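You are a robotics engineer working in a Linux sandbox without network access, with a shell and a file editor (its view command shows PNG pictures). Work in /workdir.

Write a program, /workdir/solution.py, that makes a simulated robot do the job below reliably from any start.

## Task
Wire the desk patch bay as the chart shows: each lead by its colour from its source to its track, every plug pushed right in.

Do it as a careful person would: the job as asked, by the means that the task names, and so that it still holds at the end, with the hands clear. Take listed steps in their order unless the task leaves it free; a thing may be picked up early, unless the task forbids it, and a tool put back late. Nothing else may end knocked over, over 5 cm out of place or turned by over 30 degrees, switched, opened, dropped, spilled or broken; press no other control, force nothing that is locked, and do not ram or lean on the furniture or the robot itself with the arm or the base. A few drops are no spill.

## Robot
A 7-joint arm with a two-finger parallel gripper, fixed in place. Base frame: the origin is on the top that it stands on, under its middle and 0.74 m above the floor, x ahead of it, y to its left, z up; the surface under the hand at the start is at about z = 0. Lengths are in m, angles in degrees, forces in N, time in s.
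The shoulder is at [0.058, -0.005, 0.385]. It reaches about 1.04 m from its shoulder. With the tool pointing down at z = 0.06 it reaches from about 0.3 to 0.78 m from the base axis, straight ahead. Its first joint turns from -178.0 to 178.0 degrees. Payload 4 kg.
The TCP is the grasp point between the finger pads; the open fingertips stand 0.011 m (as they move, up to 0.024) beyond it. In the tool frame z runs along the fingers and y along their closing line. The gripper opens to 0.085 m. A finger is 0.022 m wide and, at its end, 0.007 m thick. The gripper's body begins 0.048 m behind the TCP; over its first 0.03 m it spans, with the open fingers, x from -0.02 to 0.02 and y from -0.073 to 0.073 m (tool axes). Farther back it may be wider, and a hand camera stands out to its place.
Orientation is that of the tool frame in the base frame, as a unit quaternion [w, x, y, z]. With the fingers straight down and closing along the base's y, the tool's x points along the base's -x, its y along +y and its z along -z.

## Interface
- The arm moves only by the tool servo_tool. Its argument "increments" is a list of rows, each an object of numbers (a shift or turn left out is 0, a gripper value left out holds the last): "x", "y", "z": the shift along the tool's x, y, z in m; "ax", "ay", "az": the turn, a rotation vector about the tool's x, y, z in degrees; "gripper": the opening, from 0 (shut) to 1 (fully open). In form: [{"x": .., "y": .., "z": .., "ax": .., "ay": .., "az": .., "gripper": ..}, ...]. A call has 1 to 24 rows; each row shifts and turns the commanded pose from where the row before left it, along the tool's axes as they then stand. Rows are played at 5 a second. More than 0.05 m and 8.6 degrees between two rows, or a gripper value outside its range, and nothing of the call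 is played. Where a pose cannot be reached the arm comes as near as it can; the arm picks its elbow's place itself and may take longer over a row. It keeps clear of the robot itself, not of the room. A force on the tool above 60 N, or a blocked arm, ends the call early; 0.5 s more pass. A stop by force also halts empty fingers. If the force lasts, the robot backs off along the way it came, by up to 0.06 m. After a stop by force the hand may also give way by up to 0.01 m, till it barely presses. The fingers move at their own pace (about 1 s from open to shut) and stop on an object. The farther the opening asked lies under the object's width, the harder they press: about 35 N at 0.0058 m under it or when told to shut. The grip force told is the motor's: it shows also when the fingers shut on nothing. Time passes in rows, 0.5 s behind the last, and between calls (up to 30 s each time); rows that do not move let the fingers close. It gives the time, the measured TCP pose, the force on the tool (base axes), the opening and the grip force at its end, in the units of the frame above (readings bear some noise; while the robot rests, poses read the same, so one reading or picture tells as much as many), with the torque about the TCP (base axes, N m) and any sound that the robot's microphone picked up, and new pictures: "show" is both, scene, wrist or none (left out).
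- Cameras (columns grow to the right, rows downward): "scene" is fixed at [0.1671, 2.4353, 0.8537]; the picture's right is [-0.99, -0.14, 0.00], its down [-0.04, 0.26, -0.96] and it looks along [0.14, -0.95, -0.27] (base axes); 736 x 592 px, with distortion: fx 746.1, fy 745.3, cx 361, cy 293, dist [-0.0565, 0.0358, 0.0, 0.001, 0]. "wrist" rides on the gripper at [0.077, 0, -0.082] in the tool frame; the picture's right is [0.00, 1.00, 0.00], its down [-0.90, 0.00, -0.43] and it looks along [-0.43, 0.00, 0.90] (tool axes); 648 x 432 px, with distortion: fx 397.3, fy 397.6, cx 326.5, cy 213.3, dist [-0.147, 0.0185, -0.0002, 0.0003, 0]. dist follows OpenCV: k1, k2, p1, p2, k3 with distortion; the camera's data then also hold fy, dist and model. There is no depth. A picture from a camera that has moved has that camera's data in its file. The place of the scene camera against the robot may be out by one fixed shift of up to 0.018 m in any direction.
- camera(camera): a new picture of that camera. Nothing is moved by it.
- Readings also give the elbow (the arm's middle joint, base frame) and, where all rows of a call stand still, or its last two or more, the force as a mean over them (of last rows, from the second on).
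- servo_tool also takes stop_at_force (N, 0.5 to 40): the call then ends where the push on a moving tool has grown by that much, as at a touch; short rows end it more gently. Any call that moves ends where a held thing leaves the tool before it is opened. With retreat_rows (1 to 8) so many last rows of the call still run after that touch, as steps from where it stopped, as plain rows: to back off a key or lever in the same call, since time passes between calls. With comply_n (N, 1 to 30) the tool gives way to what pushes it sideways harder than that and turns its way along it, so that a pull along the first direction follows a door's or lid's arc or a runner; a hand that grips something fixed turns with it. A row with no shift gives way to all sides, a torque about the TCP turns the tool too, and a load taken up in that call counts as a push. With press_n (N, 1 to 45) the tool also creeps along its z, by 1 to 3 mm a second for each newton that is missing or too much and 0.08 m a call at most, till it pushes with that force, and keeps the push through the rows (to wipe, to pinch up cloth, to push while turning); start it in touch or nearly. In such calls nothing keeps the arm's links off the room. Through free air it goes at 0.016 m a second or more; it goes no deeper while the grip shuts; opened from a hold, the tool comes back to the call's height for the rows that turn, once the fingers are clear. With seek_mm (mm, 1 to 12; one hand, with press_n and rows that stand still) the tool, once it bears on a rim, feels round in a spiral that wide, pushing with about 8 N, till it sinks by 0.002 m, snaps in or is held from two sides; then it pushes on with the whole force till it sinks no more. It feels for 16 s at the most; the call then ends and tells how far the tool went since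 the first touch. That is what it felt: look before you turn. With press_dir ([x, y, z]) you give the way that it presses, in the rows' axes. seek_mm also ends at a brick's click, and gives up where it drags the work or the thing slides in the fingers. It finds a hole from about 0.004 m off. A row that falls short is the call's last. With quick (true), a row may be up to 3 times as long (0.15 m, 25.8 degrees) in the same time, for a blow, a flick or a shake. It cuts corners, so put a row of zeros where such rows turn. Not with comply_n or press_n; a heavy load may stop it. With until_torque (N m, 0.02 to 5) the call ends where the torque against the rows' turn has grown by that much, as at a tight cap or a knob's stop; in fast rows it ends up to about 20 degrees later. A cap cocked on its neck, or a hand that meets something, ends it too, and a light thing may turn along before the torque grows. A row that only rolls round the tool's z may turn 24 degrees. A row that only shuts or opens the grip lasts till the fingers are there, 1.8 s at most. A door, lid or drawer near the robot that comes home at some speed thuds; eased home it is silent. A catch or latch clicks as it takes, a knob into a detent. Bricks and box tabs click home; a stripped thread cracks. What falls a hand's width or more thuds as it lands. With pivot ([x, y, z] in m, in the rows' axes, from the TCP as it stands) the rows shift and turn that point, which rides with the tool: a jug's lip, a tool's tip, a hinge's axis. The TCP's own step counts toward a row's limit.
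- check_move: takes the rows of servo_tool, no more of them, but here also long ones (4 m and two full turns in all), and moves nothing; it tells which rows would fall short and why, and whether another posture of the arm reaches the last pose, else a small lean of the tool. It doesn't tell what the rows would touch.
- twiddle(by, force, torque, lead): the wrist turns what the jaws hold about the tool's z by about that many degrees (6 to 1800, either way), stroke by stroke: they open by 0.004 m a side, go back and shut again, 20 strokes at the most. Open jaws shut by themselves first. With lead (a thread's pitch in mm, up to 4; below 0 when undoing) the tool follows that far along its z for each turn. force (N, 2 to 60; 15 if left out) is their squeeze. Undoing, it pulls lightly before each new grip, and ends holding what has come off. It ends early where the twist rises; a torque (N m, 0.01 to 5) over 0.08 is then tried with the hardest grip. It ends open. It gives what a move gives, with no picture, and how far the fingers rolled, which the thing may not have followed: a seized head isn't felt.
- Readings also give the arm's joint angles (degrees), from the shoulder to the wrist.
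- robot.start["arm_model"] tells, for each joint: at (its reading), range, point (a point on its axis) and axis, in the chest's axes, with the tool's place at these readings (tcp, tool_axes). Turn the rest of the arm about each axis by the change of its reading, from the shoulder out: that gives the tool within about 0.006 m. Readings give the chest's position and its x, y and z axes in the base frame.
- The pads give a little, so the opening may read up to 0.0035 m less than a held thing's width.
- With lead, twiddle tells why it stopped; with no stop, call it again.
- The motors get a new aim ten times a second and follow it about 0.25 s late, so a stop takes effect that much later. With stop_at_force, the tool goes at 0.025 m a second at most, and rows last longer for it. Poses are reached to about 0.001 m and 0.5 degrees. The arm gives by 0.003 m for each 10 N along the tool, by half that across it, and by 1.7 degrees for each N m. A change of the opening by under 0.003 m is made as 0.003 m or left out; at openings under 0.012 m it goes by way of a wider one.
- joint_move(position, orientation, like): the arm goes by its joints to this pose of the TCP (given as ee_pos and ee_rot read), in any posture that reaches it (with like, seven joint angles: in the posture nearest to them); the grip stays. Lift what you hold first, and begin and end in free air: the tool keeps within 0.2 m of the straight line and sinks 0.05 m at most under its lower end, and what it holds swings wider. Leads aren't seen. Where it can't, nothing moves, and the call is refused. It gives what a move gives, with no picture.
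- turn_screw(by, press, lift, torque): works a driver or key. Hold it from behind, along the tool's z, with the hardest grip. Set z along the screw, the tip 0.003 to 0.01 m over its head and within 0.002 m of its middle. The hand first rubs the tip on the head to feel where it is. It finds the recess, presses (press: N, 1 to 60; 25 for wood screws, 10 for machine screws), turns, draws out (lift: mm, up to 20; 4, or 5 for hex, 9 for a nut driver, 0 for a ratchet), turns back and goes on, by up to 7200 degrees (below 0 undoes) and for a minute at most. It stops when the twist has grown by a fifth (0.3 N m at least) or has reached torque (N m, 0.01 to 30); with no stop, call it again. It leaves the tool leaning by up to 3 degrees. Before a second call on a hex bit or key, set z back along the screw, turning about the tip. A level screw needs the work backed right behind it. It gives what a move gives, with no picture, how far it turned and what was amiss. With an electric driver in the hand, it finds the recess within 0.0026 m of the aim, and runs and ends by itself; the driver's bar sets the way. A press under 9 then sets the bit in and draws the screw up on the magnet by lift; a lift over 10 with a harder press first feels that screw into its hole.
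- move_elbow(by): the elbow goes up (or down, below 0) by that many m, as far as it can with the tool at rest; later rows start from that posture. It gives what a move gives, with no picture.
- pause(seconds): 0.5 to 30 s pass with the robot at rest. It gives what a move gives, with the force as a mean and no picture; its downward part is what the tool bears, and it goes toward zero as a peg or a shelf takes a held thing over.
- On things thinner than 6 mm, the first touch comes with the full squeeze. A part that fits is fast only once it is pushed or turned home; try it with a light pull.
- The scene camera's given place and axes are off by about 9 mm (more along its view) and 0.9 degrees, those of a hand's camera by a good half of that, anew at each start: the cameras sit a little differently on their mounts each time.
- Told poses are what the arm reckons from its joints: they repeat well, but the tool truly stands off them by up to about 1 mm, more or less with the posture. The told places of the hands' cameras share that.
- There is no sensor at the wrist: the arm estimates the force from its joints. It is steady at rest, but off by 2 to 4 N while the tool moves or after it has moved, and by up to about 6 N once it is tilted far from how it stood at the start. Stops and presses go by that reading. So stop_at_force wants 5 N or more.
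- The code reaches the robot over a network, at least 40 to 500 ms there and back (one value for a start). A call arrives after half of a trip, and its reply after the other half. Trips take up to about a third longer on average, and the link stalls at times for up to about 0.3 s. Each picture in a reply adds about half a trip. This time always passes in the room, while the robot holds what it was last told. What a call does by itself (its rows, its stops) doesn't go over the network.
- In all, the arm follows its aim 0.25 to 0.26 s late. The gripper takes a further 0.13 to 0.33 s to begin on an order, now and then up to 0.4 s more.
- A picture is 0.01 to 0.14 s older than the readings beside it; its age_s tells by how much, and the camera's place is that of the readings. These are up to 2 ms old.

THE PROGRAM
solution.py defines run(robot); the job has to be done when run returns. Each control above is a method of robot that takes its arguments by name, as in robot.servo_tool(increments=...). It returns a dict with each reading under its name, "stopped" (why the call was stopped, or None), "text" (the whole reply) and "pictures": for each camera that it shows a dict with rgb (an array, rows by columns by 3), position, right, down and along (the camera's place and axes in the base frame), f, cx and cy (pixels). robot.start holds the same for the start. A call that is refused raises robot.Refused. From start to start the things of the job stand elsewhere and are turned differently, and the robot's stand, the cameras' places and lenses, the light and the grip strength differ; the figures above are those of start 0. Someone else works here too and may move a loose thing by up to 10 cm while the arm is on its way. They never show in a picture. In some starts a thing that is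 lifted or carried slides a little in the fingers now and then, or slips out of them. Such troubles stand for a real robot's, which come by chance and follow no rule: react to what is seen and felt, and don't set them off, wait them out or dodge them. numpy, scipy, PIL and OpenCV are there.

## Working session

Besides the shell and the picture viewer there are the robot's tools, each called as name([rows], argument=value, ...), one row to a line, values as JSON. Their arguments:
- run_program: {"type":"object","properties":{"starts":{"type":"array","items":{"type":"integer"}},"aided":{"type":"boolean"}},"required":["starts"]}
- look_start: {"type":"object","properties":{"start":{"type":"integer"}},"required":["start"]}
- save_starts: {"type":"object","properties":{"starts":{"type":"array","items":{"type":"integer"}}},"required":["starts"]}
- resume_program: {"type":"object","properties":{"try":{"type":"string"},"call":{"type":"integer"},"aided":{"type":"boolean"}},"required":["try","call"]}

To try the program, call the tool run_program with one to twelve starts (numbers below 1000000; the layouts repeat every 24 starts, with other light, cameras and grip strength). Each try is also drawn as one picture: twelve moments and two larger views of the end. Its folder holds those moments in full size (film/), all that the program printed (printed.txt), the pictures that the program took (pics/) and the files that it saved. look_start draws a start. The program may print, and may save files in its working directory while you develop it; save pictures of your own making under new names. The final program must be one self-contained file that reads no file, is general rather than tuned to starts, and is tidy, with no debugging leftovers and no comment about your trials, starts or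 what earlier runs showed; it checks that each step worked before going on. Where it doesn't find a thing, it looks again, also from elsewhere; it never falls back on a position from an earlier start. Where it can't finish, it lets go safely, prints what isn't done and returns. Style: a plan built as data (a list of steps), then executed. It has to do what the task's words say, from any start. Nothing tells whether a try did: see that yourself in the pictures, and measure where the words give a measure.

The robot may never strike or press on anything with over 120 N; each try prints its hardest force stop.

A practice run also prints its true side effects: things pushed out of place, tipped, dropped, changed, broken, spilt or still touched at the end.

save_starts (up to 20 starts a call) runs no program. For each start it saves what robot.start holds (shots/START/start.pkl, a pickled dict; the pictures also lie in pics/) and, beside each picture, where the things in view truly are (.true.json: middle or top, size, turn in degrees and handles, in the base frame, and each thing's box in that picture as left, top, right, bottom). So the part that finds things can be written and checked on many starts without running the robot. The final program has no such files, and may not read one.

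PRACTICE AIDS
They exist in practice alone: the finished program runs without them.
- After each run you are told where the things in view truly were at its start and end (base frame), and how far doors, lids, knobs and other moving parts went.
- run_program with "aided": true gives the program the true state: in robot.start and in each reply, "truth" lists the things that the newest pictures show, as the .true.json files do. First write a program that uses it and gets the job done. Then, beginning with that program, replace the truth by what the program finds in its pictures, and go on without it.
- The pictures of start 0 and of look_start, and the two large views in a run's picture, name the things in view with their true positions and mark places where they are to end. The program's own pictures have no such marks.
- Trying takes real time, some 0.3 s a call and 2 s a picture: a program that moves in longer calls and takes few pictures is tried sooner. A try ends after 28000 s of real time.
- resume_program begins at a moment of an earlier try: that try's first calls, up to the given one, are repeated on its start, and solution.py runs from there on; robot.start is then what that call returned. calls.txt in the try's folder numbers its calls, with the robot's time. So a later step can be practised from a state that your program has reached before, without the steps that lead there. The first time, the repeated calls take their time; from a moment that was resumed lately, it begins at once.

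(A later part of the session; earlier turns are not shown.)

```bash
cd /workdir && cat src/i_job.py
```

```text
# ---------------------------------------------------------------- the job

SHOULDER = TIP + BARREL - SHAFT


class Job:
    def __init__(self, robot):
        self.arm = Arm(robot)
        self.room = Room(self.arm)
        self.views = []
        self.bay = self.sight = self.planner = self.holding = None
        self.wiring, self.last_seen = {}, {}

    # ---- looking

    def look(self):
        self.views = self.views[-39:] + [self.arm.look()]
        return self.views[-1]

    def look_round(self, target, distance, elevations, count):
        """Pictures of target from several sides."""
        views = []
        for _ in range(count):
            views += filter(None, [self.look_at(target, (distance, distance * 1.2), elevations, views)])
        return views

    def map_table(self, colour):
        """Notes where the table is bare, but for this lead and for what hangs over it."""
        views = [view for view in self.views if view.camera.p[2] > 0.2][-16:]
        self.planner.map_table(views, [colour, *self.room.cords])

    def survey_the_cables(self):
        room, views = self.room, self.look_round(self.bay.out((0.0, -0.04, 0.03)), 0.38, (45, 60, 80), 4)
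        room.cords.clear()
        room.tethers.clear()
        for colour in self.wiring:
            if self.plugged(colour):
                (room.tethers if self.plugged(colour) == 1 else room.cords)[colour] = self.sight.cable(views, colour)
        self.planner.known.clear()

    def look_at(self, target, distances, elevations, unlike=()):
        """A picture of target from another side than those in unlike, or None."""
        mount = self.arm.lens.mount
        sides = [view.camera.p - target for view in unlike]
        poses = [pose for pose in self.room.viewpoints(target, distances, elevations)
                 if all(between((pose @ mount).p - target, side) > 25 for side in sides)]
        if len(sides) > 1:
            poses.sort(key=lambda pose: abs(between((pose @ mount).p - target, np.cross(*sides[-2:])) - 90) < 18)
        for pose in poses[:12:3]:
            if self.room.travel(pose):
                return self.look()
        return None

    def find_the_bay(self):
        arm, foot = self.arm, flat(self.arm.joints.shoulder)
        arm.open_to(OPEN)
        first = bearing(arm.pose.p - foot) / 2
        for reach, swing in itertools.product((0.33, 0.5, 0.2), (0, 35, -35, 70, -70)):
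            way = heading(first + swing)
            if self.room.travel(arm.aimed(foot + way * 0.4 + UP * 0.62, foot + way * reach, way)):
                self.bay = find_bay(self.look())
                if self.bay:
                    return
        raise Halted("the patch bay was not found")

    def read_the_chart(self):
        self.look_at(self.bay.p, (0.5,), (70, 85), self.views[-1:])
        self.bay = facing_front(calibrate(self.arm.lens, self.views, self.bay)[0], self.views)
        tried = []
        for flip in (0, 0, 0, 180, 180, 180):
            bay = Pose(self.bay.p, turn(UP, flip) @ self.bay.R)
            target, mount = bay.out((0.0, 0.3, 0.12)), self.arm.lens.mount
            poses = [pose for pose in self.room.viewpoints(target, (0.45, 0.55), (50, 65))
                     if between(flat(target - (pose @ mount).p), bay.R[:, 1]) < 50 and pose.p[2] > 0.35
                     and abs(pose.R[:, 1] @ bay.R[:, 0]) > 0.75
                     and all(pose.angle_to(other) > 20 for other in tried)]
            if not any(self.room.travel(pose) for pose in poses[:4]):
                continue
            tried.append(self.arm.pose)
            found = find_chart(self.look(), bay)
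            grey = table_grey(self.views, bay)
            self.wiring = found and read_chart(self.views[-1], found[1], grey)
            if self.wiring:
                self.bay = bay
                self.room.solids.update(chart_solids(found[0]))
                self.room.add_bay(bay)
                self.sight = Sight(bay, self.room, grey)
                return
        raise Halted("the chart could not be read")

    def measure_the_bay(self):
        """Takes close pictures with the hand turned and tilted, to fix the sockets and the camera."""
        arm, views = self.arm, []
        poses = self.room.viewpoints(self.bay.p, (0.26,), (50, 65, 85))
        while poses and len(views) < 6:
            apart = [min([pose.angle_to(view.tool) for view in views] + [70]) for pose in poses]
            pose = poses.pop(int(np.argmax(np.array(apart) - 0.15 * np.arange(len(poses)))))
            if self.room.travel(pose):
                views.append(self.look())
        self.bay, count = calibrate(arm.lens, views, self.bay)
        if count < 24:
            raise Halted("too few sockets were seen")
        self.room.add_bay(self.bay)
        self.sight.bay = self.bay
        self.planner = Planner(self.room, self.sight)

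    def look_over_table(self):
        places = ((-0.33, -0.1), (0.0, -0.2), (0.33, -0.05))
        views = [self.look_at(self.planner.spot(x, y), (0.55,), (55, 70, 85)) for x, y in places]
        return list(filter(None, views))

    def survey_the_table(self):
        views = self.look_over_table()
        for colour in self.wiring:
            plugs = self.sight.plugs(views, colour, self.is_loose)
            if plugs:
                self.last_seen[colour] = np.mean([plug.middle for plug in plugs], 0)

    def ends(self, colour):
        """A lead's two sockets, the one that is nearer to the robot first."""
        return tuple(sorted(zip((TRACK, SOURCE), self.wiring[colour]), key=self.planner.nearness, reverse=True))

    def order(self):
        """The leads from the far end of the bay on, so that the arm need not reach over any."""
        return sorted(self.wiring, key=lambda colour: self.planner.nearness(self.ends(colour)[0]))

    def plugged(self, colour):
        return sum(socket in self.room.pegs for socket in self.ends(colour))

    def is_loose(self, place):
        """Whether a plug there would be a loose one on the table or the bay."""
        x, y, _ = self.bay.into(place)
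        return abs(x) < 0.75 and -0.45 < y < 0.35 and all(
            np.linalg.norm(points[2] - place) > 0.018 for points in self.room.pegs.values())

    def find(self, colour):
        """The loose plugs of a colour that two close pictures agree on; searches if need be."""
        places = [self.last_seen[colour]] if colour in self.last_seen else []
        sweep = [self.bay.out((x, y, -BAY_HEIGHT)) for y in (-0.15, 0.1) for x in (0.0, -0.35, 0.35)]
        while places or sweep:
            if not places:
                view = self.look_at(sweep.pop(0), (0.5,), (55, 70, 85))
                places = [plug.middle for plug in self.sight.plugs([view], colour, self.is_loose)] if view else []
                continue
            place, views = places.pop(0), []
            for _ in range(4):
                views += filter(None, [self.look_at(place, (0.3, 0.36), (45, 60, 75, 88), views)])
                plugs = self.sight.plugs(views, colour, self.is_loose) if views else []
                sure = [plug for plug in plugs if sum(self.sight.shows(view, colour, plug) for view in views) > 1]
                if plugs:
                    place = self.last_seen[colour] = np.mean([plug.middle for plug in sure or plugs], 0)
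                if len(sure) >= (1 if len(views) > 2 else 2 - self.plugged(colour)):
                    return sure, views
                if len(views) > 1 and not plugs:
                    break
        raise Halted(f"no loose {colour} plug was found")

    # ---- handling

    def take(self, colour, grip, views, then=()):
        """Closes in on a grip by eye and pinches there; None if the arm can't get there."""
        arm = self.arm
        if not self.room.travel(grip.before, [grip.pose, *then]):
            return None
        self.planner.shunned.append(grip.pose)
        grip = self.checked(colour, grip, views)
        arm.move([grip.pose + grip.side * 0.016], step=0.015)
        grip = self.checked(colour, grip, self.views[-1:])
        free = arm.force
        arm.move([grip.pose + grip.side * 0.012, grip.pose], step=0.006)
        arm.move([grip.pose])
        if arm.force[2] - free[2] > 12:
            raise Halted("the fingers came down on something")
        arm.open_to(0.0)
        if not -0.0015 < arm.gap - 2 * grip.radius < 0.002:
            raise Halted(f"the fingers shut to {arm.gap * 1000:.1f} mm")
        self.planner.shunned.pop()
        grip.held = grip.plug.moved(arm.pose.inverse())
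        self.holding = colour, grip
        return grip

    def checked(self, colour, grip, views):
        """The grip as a new picture from close by corrects it."""
        view = self.look()
        if grip.radius == CABLE_RADIUS:
            across = grip.plug.middle + np.outer(np.arange(-0.009, 0.0091, 0.001), grip.pose.R[:, 1])
            if self.sight.read(view, colour, across)[:, 0].max() > 0.4:
                return grip
        else:
            for others in (views, []):
                plug = self.sight.settle([*others, view, view], colour, grip.plug)
                if self.sight.shows(view, colour, plug):
                    return grip.fitted(plug)
        raise Halted(f"the {colour} lead is not where it was")

    def measure_held(self, doubt):
        """Looks how the plug lies between the pads."""
        colour, grip = self.holding
        view = self.look()
        if self.arm.gap < PLUG_RADIUS:
            raise Halted(f"the {colour} plug has slipped out")
        grip.held = in_hand(view, grip.held, doubt)
        return grip.held

    def let_go(self):
        """Opens the fingers and draws the hand back and up."""
        arm, self.holding = self.arm, None
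        arm.open_to(RELEASE)
        arm.shift(-0.03 * arm.pose.R[:, 2], 0.015)
        arm.shift(UP * 0.06 - 0.04 * arm.pose.R[:, 2], 0.025)
        arm.open_to(OPEN)

    def pick_up(self, colour, views, choices):
        """Lifts a lead by the first of the (grip, path) choices that the arm can do."""
        routed = [(grip, self.room.onward(grip, path)) for grip, path in choices]
        for grip, then in [choice for choice in routed if choice[1]] + [(g, [g.lifted]) for g, _ in routed[:2]]:
            if self.take(colour, grip, views, then):
                self.arm.move([self.holding[1].lifted], step=0.02)
                return True
        return False

    def fetch(self, colour, aside=False):
        """Takes a lead any way it can, and lays it where a plug can be gripped for its socket."""
        self.look_over_table()
        plugs, views = self.find(colour)
        self.map_table(colour)
        grips = self.planner.any_grips(plugs, self.sight.pieces(views, colour, plugs), views)
        for grip in grips[:2] + grips[2:20:5]:
            lanes = self.planner.lanes(grip, aside)
            if self.pick_up(colour, views, [(grip, lane) for lane in lanes[:4]]):
                return self.lay_down(colour, grip, lanes)
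        raise Halted(f"the {colour} lead can't be reached")

    def lay_down(self, colour, grip, lanes):
        for lane in lanes[:8]:
            if self.room.travel(lane[0], lane[1:], DANGLE):
                self.arm.servo([{}] * 8)
                self.arm.move(lane[1:], step=0.015)
                self.last_seen[colour] = flat(lane[-1].p if grip.radius == PLUG_RADIUS else lane[0].p)
                return self.let_go()
        raise Halted(f"there is no way to a free place for the {colour} lead")

    def lay_back(self, colour, paths):
        """Lays the held plug of a lead whose other one is plugged in down at its rest."""
        for path in paths[:6]:
            if self.arm.can_follow(path):
                self.arm.move(path, step=0.02, angle=6)
                self.last_seen[colour] = flat(path[-1].p)
                return self.let_go()
        raise Halted(f"there is no way back to the {colour} plug's rest")

    def put_down(self):
        """Frees the hand after a step that did not work; a held lead is laid down first."""
        arm = self.arm
        if self.holding and self.arm.servo([{}])["finger_gap"] > CABLE_RADIUS:
            colour, grip = self.holding
            try:
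                if self.plugged(colour):
                    return self.lay_back(colour, self.planner.returns(arm.pose, grip, self.ends(colour)))
                self.map_table(colour)
                return self.lay_down(colour, grip, self.planner.lanes(grip))
            except Halted:
                arm.shift(UP * min(0.07 - arm.pose.p[2], 0.0), 0.02, stop_at_force=8)
        self.let_go()

    def make_room(self, colour):
        """Moves other leads off the place where this one's second plug is to wait."""
        ends, planner = self.ends(colour), self.planner
        view = self.look_at(planner.spot(-0.05, -0.2), (0.5,), (65, 85))
        others = [other for other in self.wiring if view and other != colour and not self.plugged(other)]
        choices = []
        for cost, degrees, _ in planner.first_choices(ends, planner.usual_entries(ends[0], 40)):
            patch = planner.patch(ends[0], degrees)
            litter = [other for other in others if self.sight.read(view, other, patch)[..., 0].mean() > 0.006]
            choices.append((cost + 2 * len(litter), litter))
        for other in min(choices)[1]:
            self.fetch(other, aside=True)

    def first_end(self, colour):
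        """Puts one of a lead's plugs into the nearer socket, and lays the other one down in front."""
        ends, planner = self.ends(colour), self.planner
        for attempt in range(4):
            plugs, views = self.find(colour)
            self.map_table(colour)
            fit = planner.leading(plugs, self.sight.pieces(views, colour, plugs)) or plugs * (attempt > 1)
            plans = [(grip.cost + plan[0] + ((grip.angle - 38) / 12) ** 2, grip, plan[3])
                     for plug in fit for grip in planner.plug_grips(plug, views)[:6] if grip.cost < 5 + 3 * attempt
                     for plan in planner.to_first(ends, grip.angle)[:1]]
            plans.sort(key=lambda plan: plan[0])
            if not self.pick_up(colour, views, [plan[1:] for plan in plans[:4]]):
                self.fetch(colour)
                continue
            for _, rest, facing, path in planner.to_first(ends, None, self.measure_held(2.0)):
                if self.room.travel(path[0], [*path[1:], path[-1] + UP * -0.04], DANGLE):
                    self.arm.servo([{}] * 12)
                    self.measure_held(1.0)
                    self.last_seen[colour] = rest.middle
                    self.arm.move(path[1:], step=0.015, angle=6)
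                    self.insert(ends[0], facing)
                    return self.survey_the_cables()
            raise Halted(f"there is no way to the {colour} lead's first socket")
        raise Halted(f"the {colour} plugs can't be gripped")

    def second_end(self, colour):
        """Takes a lead's other plug over to its socket."""
        ends = self.ends(colour)
        for _ in range(2):
            (plug, *_), views = self.find(colour)
            for cost, grip, facing, path in self.planner.to_second(plug, views, ends):
                if cost < 25 and self.take(colour, grip, views, [*path, path[-1] + UP * -0.04]):
                    self.arm.move(path[:1], step=0.015)
                    change = upright(grip.held, facing, UP).inverse() @ upright(self.measure_held(2.0), facing, UP)
                    self.arm.move([pose @ change for pose in path[1:]], step=0.02, angle=6)
                    self.insert(ends[1], facing)
                    return self.survey_the_cables()
            self.straighten(colour, plug, views)
        raise Halted(f"the second {colour} plug can't be gripped")

    def straighten(self, colour, plug, views):
        """Takes a lead's second plug any way it can, and lays it at its rest."""
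        for grip in self.planner.any_grips([plug], [], views)[:12:2]:
            paths = [path for path in self.planner.returns(grip.pose, grip, self.ends(colour))[:4]
                     if self.arm.joints.manage([grip.before, grip.pose, *path])]
            if paths and self.take(colour, grip, views, paths[0]):
                return self.lay_back(colour, paths)
        raise Halted(f"the second {colour} plug can't be reached")

    def press(self, force, **options):
        """Pushes straight down with a force."""
        down = (-UP @ self.arm.pose.R).tolist()
        self.arm.servo([{}] * 10, press_n=force, press_dir=down, **options)

    def push(self, forces, free):
        """Pushes down harder and harder, giving way sideways in between, and eases off."""
        for force in forces:
            self.arm.shift(flat(self.arm.force - free) / 3000)
            self.press(force + free[2])
        self.ease_off(free)

    def ease_off(self, free):
        for _ in range(5):
            load = self.arm.force - free
            if load[2] < 4:
                return
            self.arm.shift(load / 2500)

    def aim(self, socket, facing):
        """Brings the held plug's tip over a socket, by pictures of both; returns the socket's mouth."""
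        arm = self.arm
        for _ in range(3):
            mouth, held, view = self.bay.out(SOCKETS[socket]), self.measure_held(0.7), self.views[-1]
            pixel = ring_centre(view, self.bay, SOCKETS[socket], 0.003)
            if pixel is not None:
                ray = unit(view.rays(pixel))
                mouth = view.camera.p + ray * ((mouth - view.camera.p) @ ray)
            hover = upright(held, facing, mouth + UP * HOVER)
            settled = np.linalg.norm(hover.p - arm.pose.p) < 0.003 and hover.angle_to(arm.pose) < 3
            arm.move([hover], step=0.006, angle=4)
            if settled:
                break
        return mouth

    def insert(self, socket, facing):
        arm, (colour, grip) = self.arm, self.holding
        for _ in range(3):
            mouth = self.aim(socket, facing)
            entry = upright(grip.held, facing, mouth + UP * 0.003)
            arm.move([entry], step=0.006)
            arm.move([entry])
            free = arm.force
            arm.shift(UP * -0.012, 0.003, stop_at_force=6)
            if arm.pose.p[2] > entry.p[2] - 0.009:
                self.press(10, seek_mm=5)
            if arm.pose.p[2] < entry.p[2] - 0.009:
                break
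            self.ease_off(free)
            arm.move([entry + UP * HOVER], step=0.006)
        else:
            raise Halted(f"the {colour} plug did not find its socket")
        self.push((14, 23), free)
        self.room.pegs[socket] = mouth + np.outer([0.0, 0.009, 0.018, 0.03, 0.043], UP)
        self.planner.known.clear()
        self.holding = None
        self.push_home(mouth, upright(grip.held, facing, mouth).R)

    def push_home(self, mouth, R):
        """Looks at a standing plug and, while it is not home, pushes it down by its shoulder."""
        arm, corner = self.arm, np.array([PAD_HALF, 0.0, PAD_END])
        arm.open_to(RELEASE)
        for forces in ((18, 30), (25, 42), (30, 44), None):
            proud = stands_proud(self.look(), mouth)
            if proud < 0.001:
                return self.let_go()
            if forces is None:
                raise Halted("the plug did not go home")
            above = Pose(mouth + UP * (SHOULDER + proud + 0.003) - R @ corner, R)
            arm.move([arm.pose + UP * 0.005, above], step=0.01)
            arm.move([above])
            arm.open_to(0.0)
            self.push(forces, arm.force)
            arm.open_to(RELEASE)


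def run(robot):
    job = Job(robot)
    for step in (job.find_the_bay, job.read_the_chart, job.measure_the_bay, job.survey_the_table):
        step()
    plan = [(step, colour, plugged) for colour in job.order()
            for step, plugged in ((job.make_room, 0), (job.first_end, 0), (job.second_end, 1))]
    for step, colour, plugged in plan:
        for _ in range(3):
            if job.plugged(colour) != plugged:
                break
            try:
                step(colour)
                break
            except Halted:
                job.put_down()
```

```bash
cd /workdir && cat src/g_room.py e7.py trace.py
```

```text
# ---------------------------------------------------------------- free room and routes

PLATE = Box((-0.15, -0.22, 0.065), (0.12, 0.22, 0.1))
DANGLE = 0.33


class Room:
    """What the hand has to keep clear of: solids, standing plugs, and the cables between them."""

    def __init__(self, arm):
        self.arm = arm
        shoulder = arm.joints.shoulder
        self.solids = {"plate": PLATE,
                       "column": Box(flat(shoulder) - [0.05, 0.05, 0], shoulder + [0.05, 0.05, 0.06])}
        self.pegs, self.cords, self.tethers = {}, {}, {}
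        self.shapes = {}
        self.front = np.zeros(3)
        self.perch = flat(shoulder) + unit(flat(arm.pose.p - shoulder)) * 0.46

    def add_bay(self, bay):
        self.solids.update(bay_solids(bay))
        foot, self.front = flat(self.arm.joints.shoulder), -bay.R[:, 1]
        self.perch = foot + unit(flat(bay.out((-0.1 * np.sign(bay.into(foot)[0]), -0.25, 0.0))) - foot) * 0.46

    def leads(self):
        return [*self.pegs.values(), *self.cords.values(), *self.tethers.values()]

    def shape(self, gap):
        """The hand's boxes, and points on the outlines of its fingers and of the rest."""
        key = round(gap, 3)
        if key not in self.shapes:
            boxes = hand_boxes(key)
            self.shapes[key] = boxes, [np.concatenate([box.edges(0.012) for box in part])
                                       for part in (boxes[:4], boxes[4:])]
        return self.shapes[key]

    def clearance(self, p, R, gap):
        """By pose: the room round the fingers (the table left out), and round the rest of the hand."""
        result = []
        for k, outline in enumerate(self.shape(gap)[1]):
            points = outline @ R.transpose(0, 2, 1) + p[:, None]
            least = points[..., 2].min(1) if k else np.full(len(p), 1.0)
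            for solid in self.solids.values():
                least = np.minimum(least, solid.distance(points).min(1))
            result.append(least)
        if "chart" in self.solids:
            joints = self.arm.joints
            wrist = p - joints.hand * R[:, :, 2]
            forearm = wrist + np.multiply.outer((0.0, 0.08, 0.16), unit(joints.shoulder + UP * 0.2 - wrist))
            result[1] = np.minimum(result[1], self.solids["chart"].distance(forearm).min(0) - 0.065)
        return result

    def distances(self, p, R, gap, things):
        """By pose and by point of these things: its distance from the hand."""
        points = np.concatenate([[UP * 9.0], *things])
        local = (points - p[:, None]) @ R
        return np.min([box.distance(local) for box in self.shape(gap)[0]], 0)

    def brush(self, p, R, gap):
        """By pose: how much the hand is in the way of the cables."""
        return np.sqrt(ramp(self.distances(p, R, gap, self.cords.values()), 0.015, -0.01).sum(1) + 1) - 1

    def passable(self, path, gap, hang):
        """Whether the hand, and what hangs so far below it, keep their distance on a path."""
        p, R = stacked(along_path(path, 0.025, 8))
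        ease = self.arm.joints.ease(p, R)
        if ease.min() < min(0.0, ease[0] - 2, ease[-1] - 2):
            return False
        rooms = [(np.minimum(np.minimum(*self.clearance(p, R, gap)), p[:, 2] - PAD_END), 0.025),
                 (self.distances(p, R, gap, self.leads()).min(1), 0.035)]
        if hang:
            below = p[:, None] - UP * np.linspace(0.05, hang - 0.03, 10)[:, None]
            near = cKDTree(np.concatenate([[UP * 9.0], *self.leads()])).query(below)[0]
            rooms += [(near.min(1), 0.09), (self.solids["bay"].distance(below).min(1), 0.06),
                      (self.solids["column"].distance(below).min(1), 0.09)]
        return all(room.min() >= min(margin, room[0] - 0.004, room[-1] - 0.004) for room, margin in rooms)

    def eased(self, path):
        """The path with the hand leaning in or out where the arm would not reach it well."""
        joints, leans = self.arm.joints, np.arange(-40, 41, 10)
        options = [Pose(pose.p, turn(np.cross(UP, pose.p - joints.shoulder), lean) @ pose.R)
                   for pose in path for lean in leans]
        cost = joints.strain(*stacked(options)).reshape(len(path), -1) + np.abs(leans) / 20
        return [options[k * len(leans) + best] for k, best in enumerate(cost.argmin(1))]

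    def raised(self, pose, height, hang=0.0):
        """The pose lifted to a height, and drawn in or out to where the arm reaches it well.

        With a dangling lead the hand also comes upright, as far as the wrist allows.
        """
        joints = self.arm.joints
        pose = pose + UP * max(height - pose.p[2], 0.0)
        if hang:
            down = unit(unit(flat(pose.p - joints.shoulder)) * 0.55 * ramp(height, 0.42, 0.6) - UP)
            pose = Pose(pose.p, turn(np.cross(pose.R[:, 2], down), between(pose.R[:, 2], down)) @ pose.R)
        wrist = pose.p - joints.hand * pose.R[:, 2] - joints.shoulder
        near, far = (np.sqrt(max(r ** 2 - wrist[2] ** 2, 0.03)) for r in (0.36, 0.69))
        near = max(near, 0.1 + np.sqrt(max(joints.lower ** 2 - (joints.upper - wrist[2]) ** 2, 0.0)))
        out = np.linalg.norm(wrist[:2])
        pose = pose + unit(flat(wrist)) * (np.clip(out, near, far) - out)
        return pose if joints.ease(*stacked([pose]))[0] > 2 else self.eased([pose])[0]

    def arc(self, start, goal, long_way):
        """Poses from start to goal that carry the wrist round the robot and turn the hand evenly."""
        joints = self.arm.joints

        def parts(pose):
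            wrist = pose.p - joints.hand * pose.R[:, 2] - joints.shoulder
            R = turn(UP, -bearing(wrist)) @ pose.R
            tilt = unit(np.cross(-UP, R[:, 2])) * between(-UP, R[:, 2])
            yaw = bearing(Rotation.from_rotvec(-tilt, degrees=True).apply(R[:, 0]))
            return np.array([bearing(wrist), yaw, *tilt, np.linalg.norm(wrist[:2]), wrist[2]])

        first = parts(start)
        change = parts(goal) - first
        change[:2] = wrap(change[:2])
        change[1] -= 360 * np.sign(change[1]) * long_way
        count = max(int(np.abs(change[:5]).max() // 30) + 1, 4)
        poses = []
        for v in first + np.arange(1, count + 1)[:, None] / count * change:
            R = (turn(UP, v[0]) @ Rotation.from_rotvec(v[2:5], degrees=True).as_matrix()
                 @ axes(-UP, heading(v[1])))
            wrist = joints.shoulder + heading(v[0]) * v[5] + UP * v[6]
            poses.append(Pose(wrist + joints.hand * R[:, 2], R))
        return poses

    def routes(self, start, goal, gap, hang):
        """Yields free paths from start to goal, the lowest and most direct first."""
        shapes = [(height, 0.0, 0.0) for height in (0.0, 0.16, 0.3, 0.42)]
        if hang:
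            shapes = [(hang + extra, bow, hang) for extra in (0.04, 0.11, 0.18) for bow in (0.0, 0.08, 0.16)]
            shapes += [(hang + extra, 0.08, 0.0) for extra in (0.18, 0.11, 0.04)]
        for (height, bow, below), long_way in itertools.product(shapes, (False, True)):
            a, b = (self.raised(q, height, hang) if height else q for q in (start, goal))
            arc = self.arc(a, b, long_way)
            arc = [pose + self.front * bow * np.sin(np.pi * (k + 1) / len(arc)) for k, pose in enumerate(arc)]
            if self.passable([start, a, *arc, goal], gap, below):
                yield long_way, [a, *arc, goal]

    def best_routes(self, start, goal, gap, hang):
        """Yields a few of the routes, those that turn the hand the long way round last."""
        later, count = [], 0
        for long_way, route in self.routes(start, goal, gap, hang):
            count += not long_way
            if long_way:
                later.append(route)
            elif count <= 3:
                yield route
            if count >= 3 and len(later) >= 3:
                break
        yield from later[:3]

    def drive(self, goal, then, hang):
        """Goes to goal without a change of posture, if the poses in then can follow."""
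        arm = self.arm
        for _ in range(2):
            route = next((route for route in self.best_routes(arm.pose, goal, arm.gap, hang)
                          if arm.can_follow([*route, *then])), None)
            if route is None:
                break
            if arm.follow(route, step=0.025 if hang else 0.045):
                return True
        return False

    def perched(self, pose):
        """The pose in free air where the arm may swing to another posture, turned like this one."""
        turned = bearing(self.perch - self.arm.joints.shoulder) - bearing(pose.p - self.arm.joints.shoulder)
        return Pose(self.perch + UP * 0.45, axes(-UP, heading(bearing(pose.R[:, 1]) + 90 + turned)))

    def travel(self, goal, then=(), hang=0.0):
        """Goes to goal in a posture from which the poses in then can be followed.

        hang is the length of what dangles from the hand.
        """
        arm, perch = self.arm, self.perched(goal)
        if self.drive(goal, then, hang):
            return True
        for route in self.best_routes(perch, goal, arm.gap, hang):
            for posture in arm.joints.postures([perch, *route, *then]):
                if not self.drive(self.perched(arm.pose), (), hang):
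                    self.retreat(hang)
                return arm.swing(perch, posture) and self.drive(goal, then, hang)
        return False

    def retreat(self, hang):
        """Takes the hand up and toward the perch, as far as the arm follows."""
        arm = self.arm
        arm.follow([arm.pose + UP * 0.08, self.raised(arm.pose, 0.45, hang)], step=0.03)
        arm.follow([arm.pose + flat(self.perch - arm.pose.p) * 0.8], step=0.03)

    def onward(self, grip, path):
        """The poses from a grip to the end of a path, with a dangling lead and in one posture."""
        for route in self.best_routes(grip.lifted, path[0], 2 * grip.radius, DANGLE):
            poses = [grip.lifted, *route, *path[1:]]
            if self.arm.joints.manage([grip.before, grip.pose, *poses]):
                return poses
        return None

    def viewpoints(self, target, distances, elevations):
        """Free and reachable tool poses that see target above the fingers, the nearest first."""
        arm = self.arm
        poses = []
        for distance, elevation, side, roll in itertools.product(
                distances, np.radians(elevations), np.arange(0.0, 360.0, 30.0), np.arange(0.0, 360.0, 45.0)):
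            way = heading(side) * np.cos(elevation) + UP * np.sin(elevation)
            eye, up = target + way * distance, turn(way, roll) @ -unit(heading(side) - way * (way @ heading(side)))
            if not any(solid.hides(eye, target + way * 0.02) for solid in self.solids.values()):
                poses.append(arm.aimed(eye, target - up * distance * 0.15, up))
        if not poses:
            return []
        p, R = stacked(poses)
        strain = arm.joints.strain(p, R, arm.angles[5] < 0)
        keep = np.flatnonzero((strain < 3) & (p[:, 2] > 0.08) & (R[:, 2, 2] < -0.4))
        cost = (strain + np.linalg.norm(p - arm.pose.p, axis=1) / 0.5
                + [pose.angle_to(arm.pose) / 120 for pose in poses])
        keep = keep[np.argsort(cost[keep])][:250]
        if len(keep):
            room = np.minimum(np.minimum(*self.clearance(p[keep], R[keep], arm.gap)),
                              self.distances(p[keep], R[keep], arm.gap, self.leads()).min(1))
            keep = keep[room > 0.04]
        return [poses[k] for k in keep]

class Exp:
    def __init__(s,robot):
        s.job=job=Job(robot);s.arm=job.arm;s.room=job.room
        for step in (job.find_the_bay, job.read_the_chart, job.measure_the_bay, job.survey_the_table): step()
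        s.pl=job.planner;s.H=lambda d:s.pl.way(np.float64(d));s.used=set()
    def leads(s,hand=1):
        job,pl=s.job,s.pl
        for colour in sorted(job.last_seen,key=lambda c:-mir(job,job.last_seen[c]-job.bay.p)[0]+.3*(c=='white')):
            if colour in s.used: continue
            s.used.add(colour)
            try:
                for k in range(2):
                    plugs,views=job.find(colour)
                    fit=pl.leading(plugs,[])
                    if hand<0: fit=[p for p in plugs if p not in fit]
                    G=[g for p in fit for g in pl.plug_grips(p,views,(35,40,45)) if g.cost<4]
                    if any(job.take(colour,g,views,[g.lifted]) for g in G[:2]): break
                    if k==0: job.fetch(colour)
                else: continue
                s.arm.move([job.holding[1].lifted]);s.held=job.measure_held(2.0);s.colour=colour;s.last=None
                return True
            except Halted: job.let_go()
    def where(s,tag,mouth):
        arm,job=s.arm,s.job
        r=arm.servo([{}]*2,show='both')
        T=[t for t in r['truth'] if t['name']==s.colour+' plug']
        me=arm.pose.out(s.held.at(.012));T=[t for t in T if np.linalg.norm(t['centre']-me)>.015]
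        L=[t for t in r['truth'] if t['name']==s.colour+' patch lead']
        o=''
        if T:
            t=T[0];c=mir(job,np.array(t['centre'])-flat(mouth));w=mir(job,pdir(t))
            o='r%d D%d z%d h%d t%d'%(np.linalg.norm(c[:2])*1000,bearing(c)%360,c[2]*1000,bearing(w)%360,t['tilt'])
        if L: o+=' m%s'%np.int32(mir(job,np.array(L[0]['centre'])-flat(mouth))*1000).tolist()
        log('R',s.colour,tag,o)
    def start(s,path):
        if s.last is None: assert s.room.travel(path[0],path[1:],DANGLE)
        else: s.arm.move(s.last[-2:-4:-1]+[s.last[0]]+s.room.arc(s.last[0],path[0],False)[:-1]+path[:1],step=.03)
        s.arm.servo([{}]*12);s.last=path
    def dump(s,k):
        """drops the lead at the far side"""
        s.arm.move(s.last[-2:-4:-1]+[s.last[0]],step=.03)
        p=upright(s.held,s.H(200),s.pl.spot(-.38,-.24+.1*k)+UP*.33,45)
        if s.room.travel(p,(),DANGLE): s.arm.follow([p+UP*-.15],step=.03)
        s.job.let_go()
def _run(robot):
    E=Exp(robot);pl=E.pl;arm=E.arm
    socket=(0,2 if pl.side>0 else 3);mouth=pl.mouth(socket)
    for k in range(3):
        if not E.leads(): break
        path=next(pl.laying(E.held,socket,255,E.H(255)))
        for n in range((5,2,2)[k]):
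            E.start(path)
            if n==0: E.where('hang',mouth)
            if k==1 and n==0:
                for i in range(3): arm.robot.pause(seconds=30);E.where('hang+',mouth)
            if k==0 and n in(0,4):
                for i,p in enumerate(along_path(path,.08,40)[1:]): arm.move([p],step=.015,angle=6);E.where('  step%d'%i,mouth)
            else: arm.move(path[1:],step=.015 if k<2 else .006,angle=6 if k<2 else 2.5)
            E.where('laid%d'%n,mouth)
        arm.robot.pause(seconds=20);E.where('later',mouth)
        E.dump(k)

# ---- development tracing
import pickle,time,traceback,functools
LOG=open('log.txt','w')
np.set_printoptions(precision=4,suppress=True,linewidth=170)
STATE={'t':0,'calls':0,'truth':[]}
def log(*a): print('%6.1f #%d'%(STATE['t'],STATE['calls']),*a,file=LOG,flush=True)
VIEWS=[]
def short(x):
    if isinstance(x,Plug): return 'Plug(%s %s %.2f)'%(np.round(x.middle,4),np.round(x.way,2),x.score)
    if isinstance(x,Grip): return 'Grip(%s a%d%s c%.1f %s)'%('cable' if x.radius<.004 else '',x.angle,'f'*x.flip,x.cost,short(x.plug))
    if isinstance(x,Pose): return 'Pose(%s z%s)'%(np.round(x.p,3),np.round(x.R[:,2],2))
    if isinstance(x,View): return 'V%d'%x.number
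    if isinstance(x,(list,tuple)): return '['+', '.join(short(y) for y in x[:3])+(' ..%d'%len(x) if len(x)>3 else '')+']'
    if isinstance(x,np.ndarray): return str(np.round(x,3))
    if isinstance(x,float): return '%.4g'%x
    return str(x)[:80]
def hook(cls,name,after=None,before=True):
    f=getattr(cls,name)
    @functools.wraps(f)
    def g(self,*a,**k):
        if before: log('>',name,*map(short,a),k or '')
        t=time.process_time()
        try: r=f(self,*a,**k)
        except Halted as e:
            if not hasattr(e,'told'):
                e.told=1;log('!',name,e);dump()
            raise
        if after: after(self,r,a,time.process_time()-t)
        return r
    setattr(cls,name,g)
def pdir(t):
    s=np.sin(np.radians(t['tilt']));return heading(np.float64(t['yaw']-90))*s-UP*np.cos(np.radians(t['tilt']))
def err(p,colour):
    T=[t for t in STATE['truth'] if t['name']==colour+' plug']
    if not T: return ''
    t=min(T,key=lambda t:np.linalg.norm(p.at(.012)-t['centre']))
    return 'err %s tilt %d/%d'%(np.round((p.at(.012)-t['centre'])*1000,1),between(p.way,-UP),t['tilt'])
def dump():
    j=STATE.get('job')
    if not j or not j.planner: return
    h=j.holding
    pickle.dump(dict(pose=(j.arm.pose.p,j.arm.pose.R),gap=j.arm.gap,angles=j.arm.angles,pegs=j.room.pegs,cords=j.room.cords,tethers=j.room.tethers,taken=j.planner.taken,nviews=len(VIEWS),wiring=j.wiring,
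        holding=h and (h[0],h[1].held.middle,h[1].held.way)),open('state%d.pkl'%STATE['calls'],'wb'))
_init=Job.__init__
def __init(s,r): _init(s,r);STATE['job']=s
Job.__init__=__init
class Spy:
    def __init__(s,r): s.r=r;s.Refused=r.Refused;s.start=r.start
    def __getattr__(s,n):
        f=getattr(s.r,n)
        def g(**k):
            STATE['calls']+=1
            try: r=f(**k)
            except s.Refused as e: log('REFUSED',n,str(e)[:300]);raise
            STATE['t']=r.get('time_s',STATE['t']);STATE['reply']=r
            if r.get('truth'): STATE['truth']=r['truth']
            if r.get('stopped'): log('STOP',r['stopped'][:70],r['ee_pos'],r['wrist_force'])
            if r.get('sound'): log('SOUND',r['sound'])
            if n=='check_move' and 'every row is in reach' not in r['text']: log('check:',r['text'][:110].replace('\n',' '))
            if n=='joint_move': log('joint_move',r['joint angles'])
            return r
        return g
def _look(self,v,a,t): v.number=len(VIEWS);VIEWS.append(dict(told=(v.told.p,v.told.R),tool=(v.tool.p,v.tool.R),gap=v.gap,png=cv2.imencode('.png',v.image)[1].tobytes()));log('view',len(VIEWS)-1,np.round(v.camera.p,2))
hook(Arm,'look',_look,False)
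for n in ('first_end','second_end','fetch','take','insert','find_the_bay','read_the_chart','survey_the_table','put_down','straighten','make_room'): hook(Job,n)
hook(Job,'measure_the_bay',lambda s,r,a,t:log('bay',s.bay.p,bearing(s.bay.R[:,0]),s.arm.lens.mount.p,s.wiring))
hook(Job,'press',lambda s,r,a,t:log('pressed',a,s.arm.pose.p,s.arm.force,s.arm.gap),False)
hook(Job,'checked',lambda s,r,a,t:log('checked',short(r.plug),err(r.plug,a[0]) if r.radius>.004 else ''),False)
hook(Sight,'plugs',lambda s,r,a,t:log('plugs',a[1],[short(p)+err(p,a[1]) for p in r]),False)
HELD=[]
def _held(s,r,a,t):
    c=s.holding[0];w=r.moved(s.arm.pose);log('in hand',short(r),s.arm.gap,err(w,c))
    HELD.append((len(VIEWS)-1,c,r.middle,r.way,[t for t in STATE['truth'] if t['name']==c+' plug']))
hook(Job,'measure_held',_held,False)
def mir(s,v): return v@s.bay.R*[s.planner.side,1,1]
def _found(s,r,a,t):
    o=[]
    for p in r[0]:
        c=mir(s,p.middle-flat(s.bay.p));o.append('(%.3f %.3f %.3f h%d)'%(*c,bearing(mir(s,p.way))%360))
        if s.plugged(a[0]): c=mir(s,p.middle-flat(s.planner.mouth(s.ends(a[0])[0])));o.append('r%d D%d'%(np.linalg.norm(c[:2])*1000,bearing(c)%360))
    log('found',a[0],*o)
hook(Job,'find',_found,False)
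TRACKS=[]
_follow=Arm.follow
def follow(s,path,*a,**k):
    q=s.angles.copy();p0=s.pose;r=_follow(s,path,*a,**k);TRACKS.append((q,[(p.p,p.R) for p in [p0,*path]],s.angles.copy(),r))
    if not r: log('fell short',s.angles)
    return r
Arm.follow=follow
_sp=stands_proud
def stands_proud(v,m):
    r=_sp(v,m);T=[t for t in STATE['truth'] if t['name'].endswith('plug') and np.linalg.norm(flat(t['centre']-m))<.01]
    log('proud %.1f'%(r*1000),[t['centre'][2] for t in T]);return r
deg=lambda s,v:round(bearing(v@s.bay.R*[s.side,1,1])%360)
hook(Planner,'to_second',lambda s,r,a,t:len(a)>3 or log('to second',[(round(float(x[0]),1),x[1].angle,round(bearing(x[2]@s.bay.R*[s.side,1,1])%360),round(float(x[3][3].p[2]),2)) for x in r],'%.1fs'%t),False)
hook(Room,'travel',lambda s,r,a,t:r or log('travel failed',short(a[0])),False)
hook(Planner,'to_first',lambda s,r,a,t:len(a)<3 or log('to first',a[1],[(round(float(x[0]),1),deg(s,x[1].way)+8,deg(s,x[2]),len(x[3])-6) for x in r],'%.1fs'%t),False)
hook(Planner,'lanes',lambda s,r,a,t:log('lanes',len(r),short(r[:1]),'%.1fs'%t),False)
hook(Planner,'any_grips',lambda s,r,a,t:log('any grips',len(a[1]),short(r),'%.1fs'%t),False)
hook(Sight,'cable',lambda s,r,a,t:CORDS.append((a[1],r,[v.number for v in a[0]])),False)
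CORDS=[]
hook(Job,'survey_the_cables',lambda s,r,a,t:dump(),False)
_run=run
def run(robot):
    try: _run(Spy(robot))
    except Exception: log(traceback.format_exc()[-300:])
    finally:
        pickle.dump(TRACKS,open('tracks.pkl','wb'))
        pickle.dump((CORDS,HELD),open('cords.pkl','wb'))
        pickle.dump(VIEWS,open('views.pkl','wb'))
```

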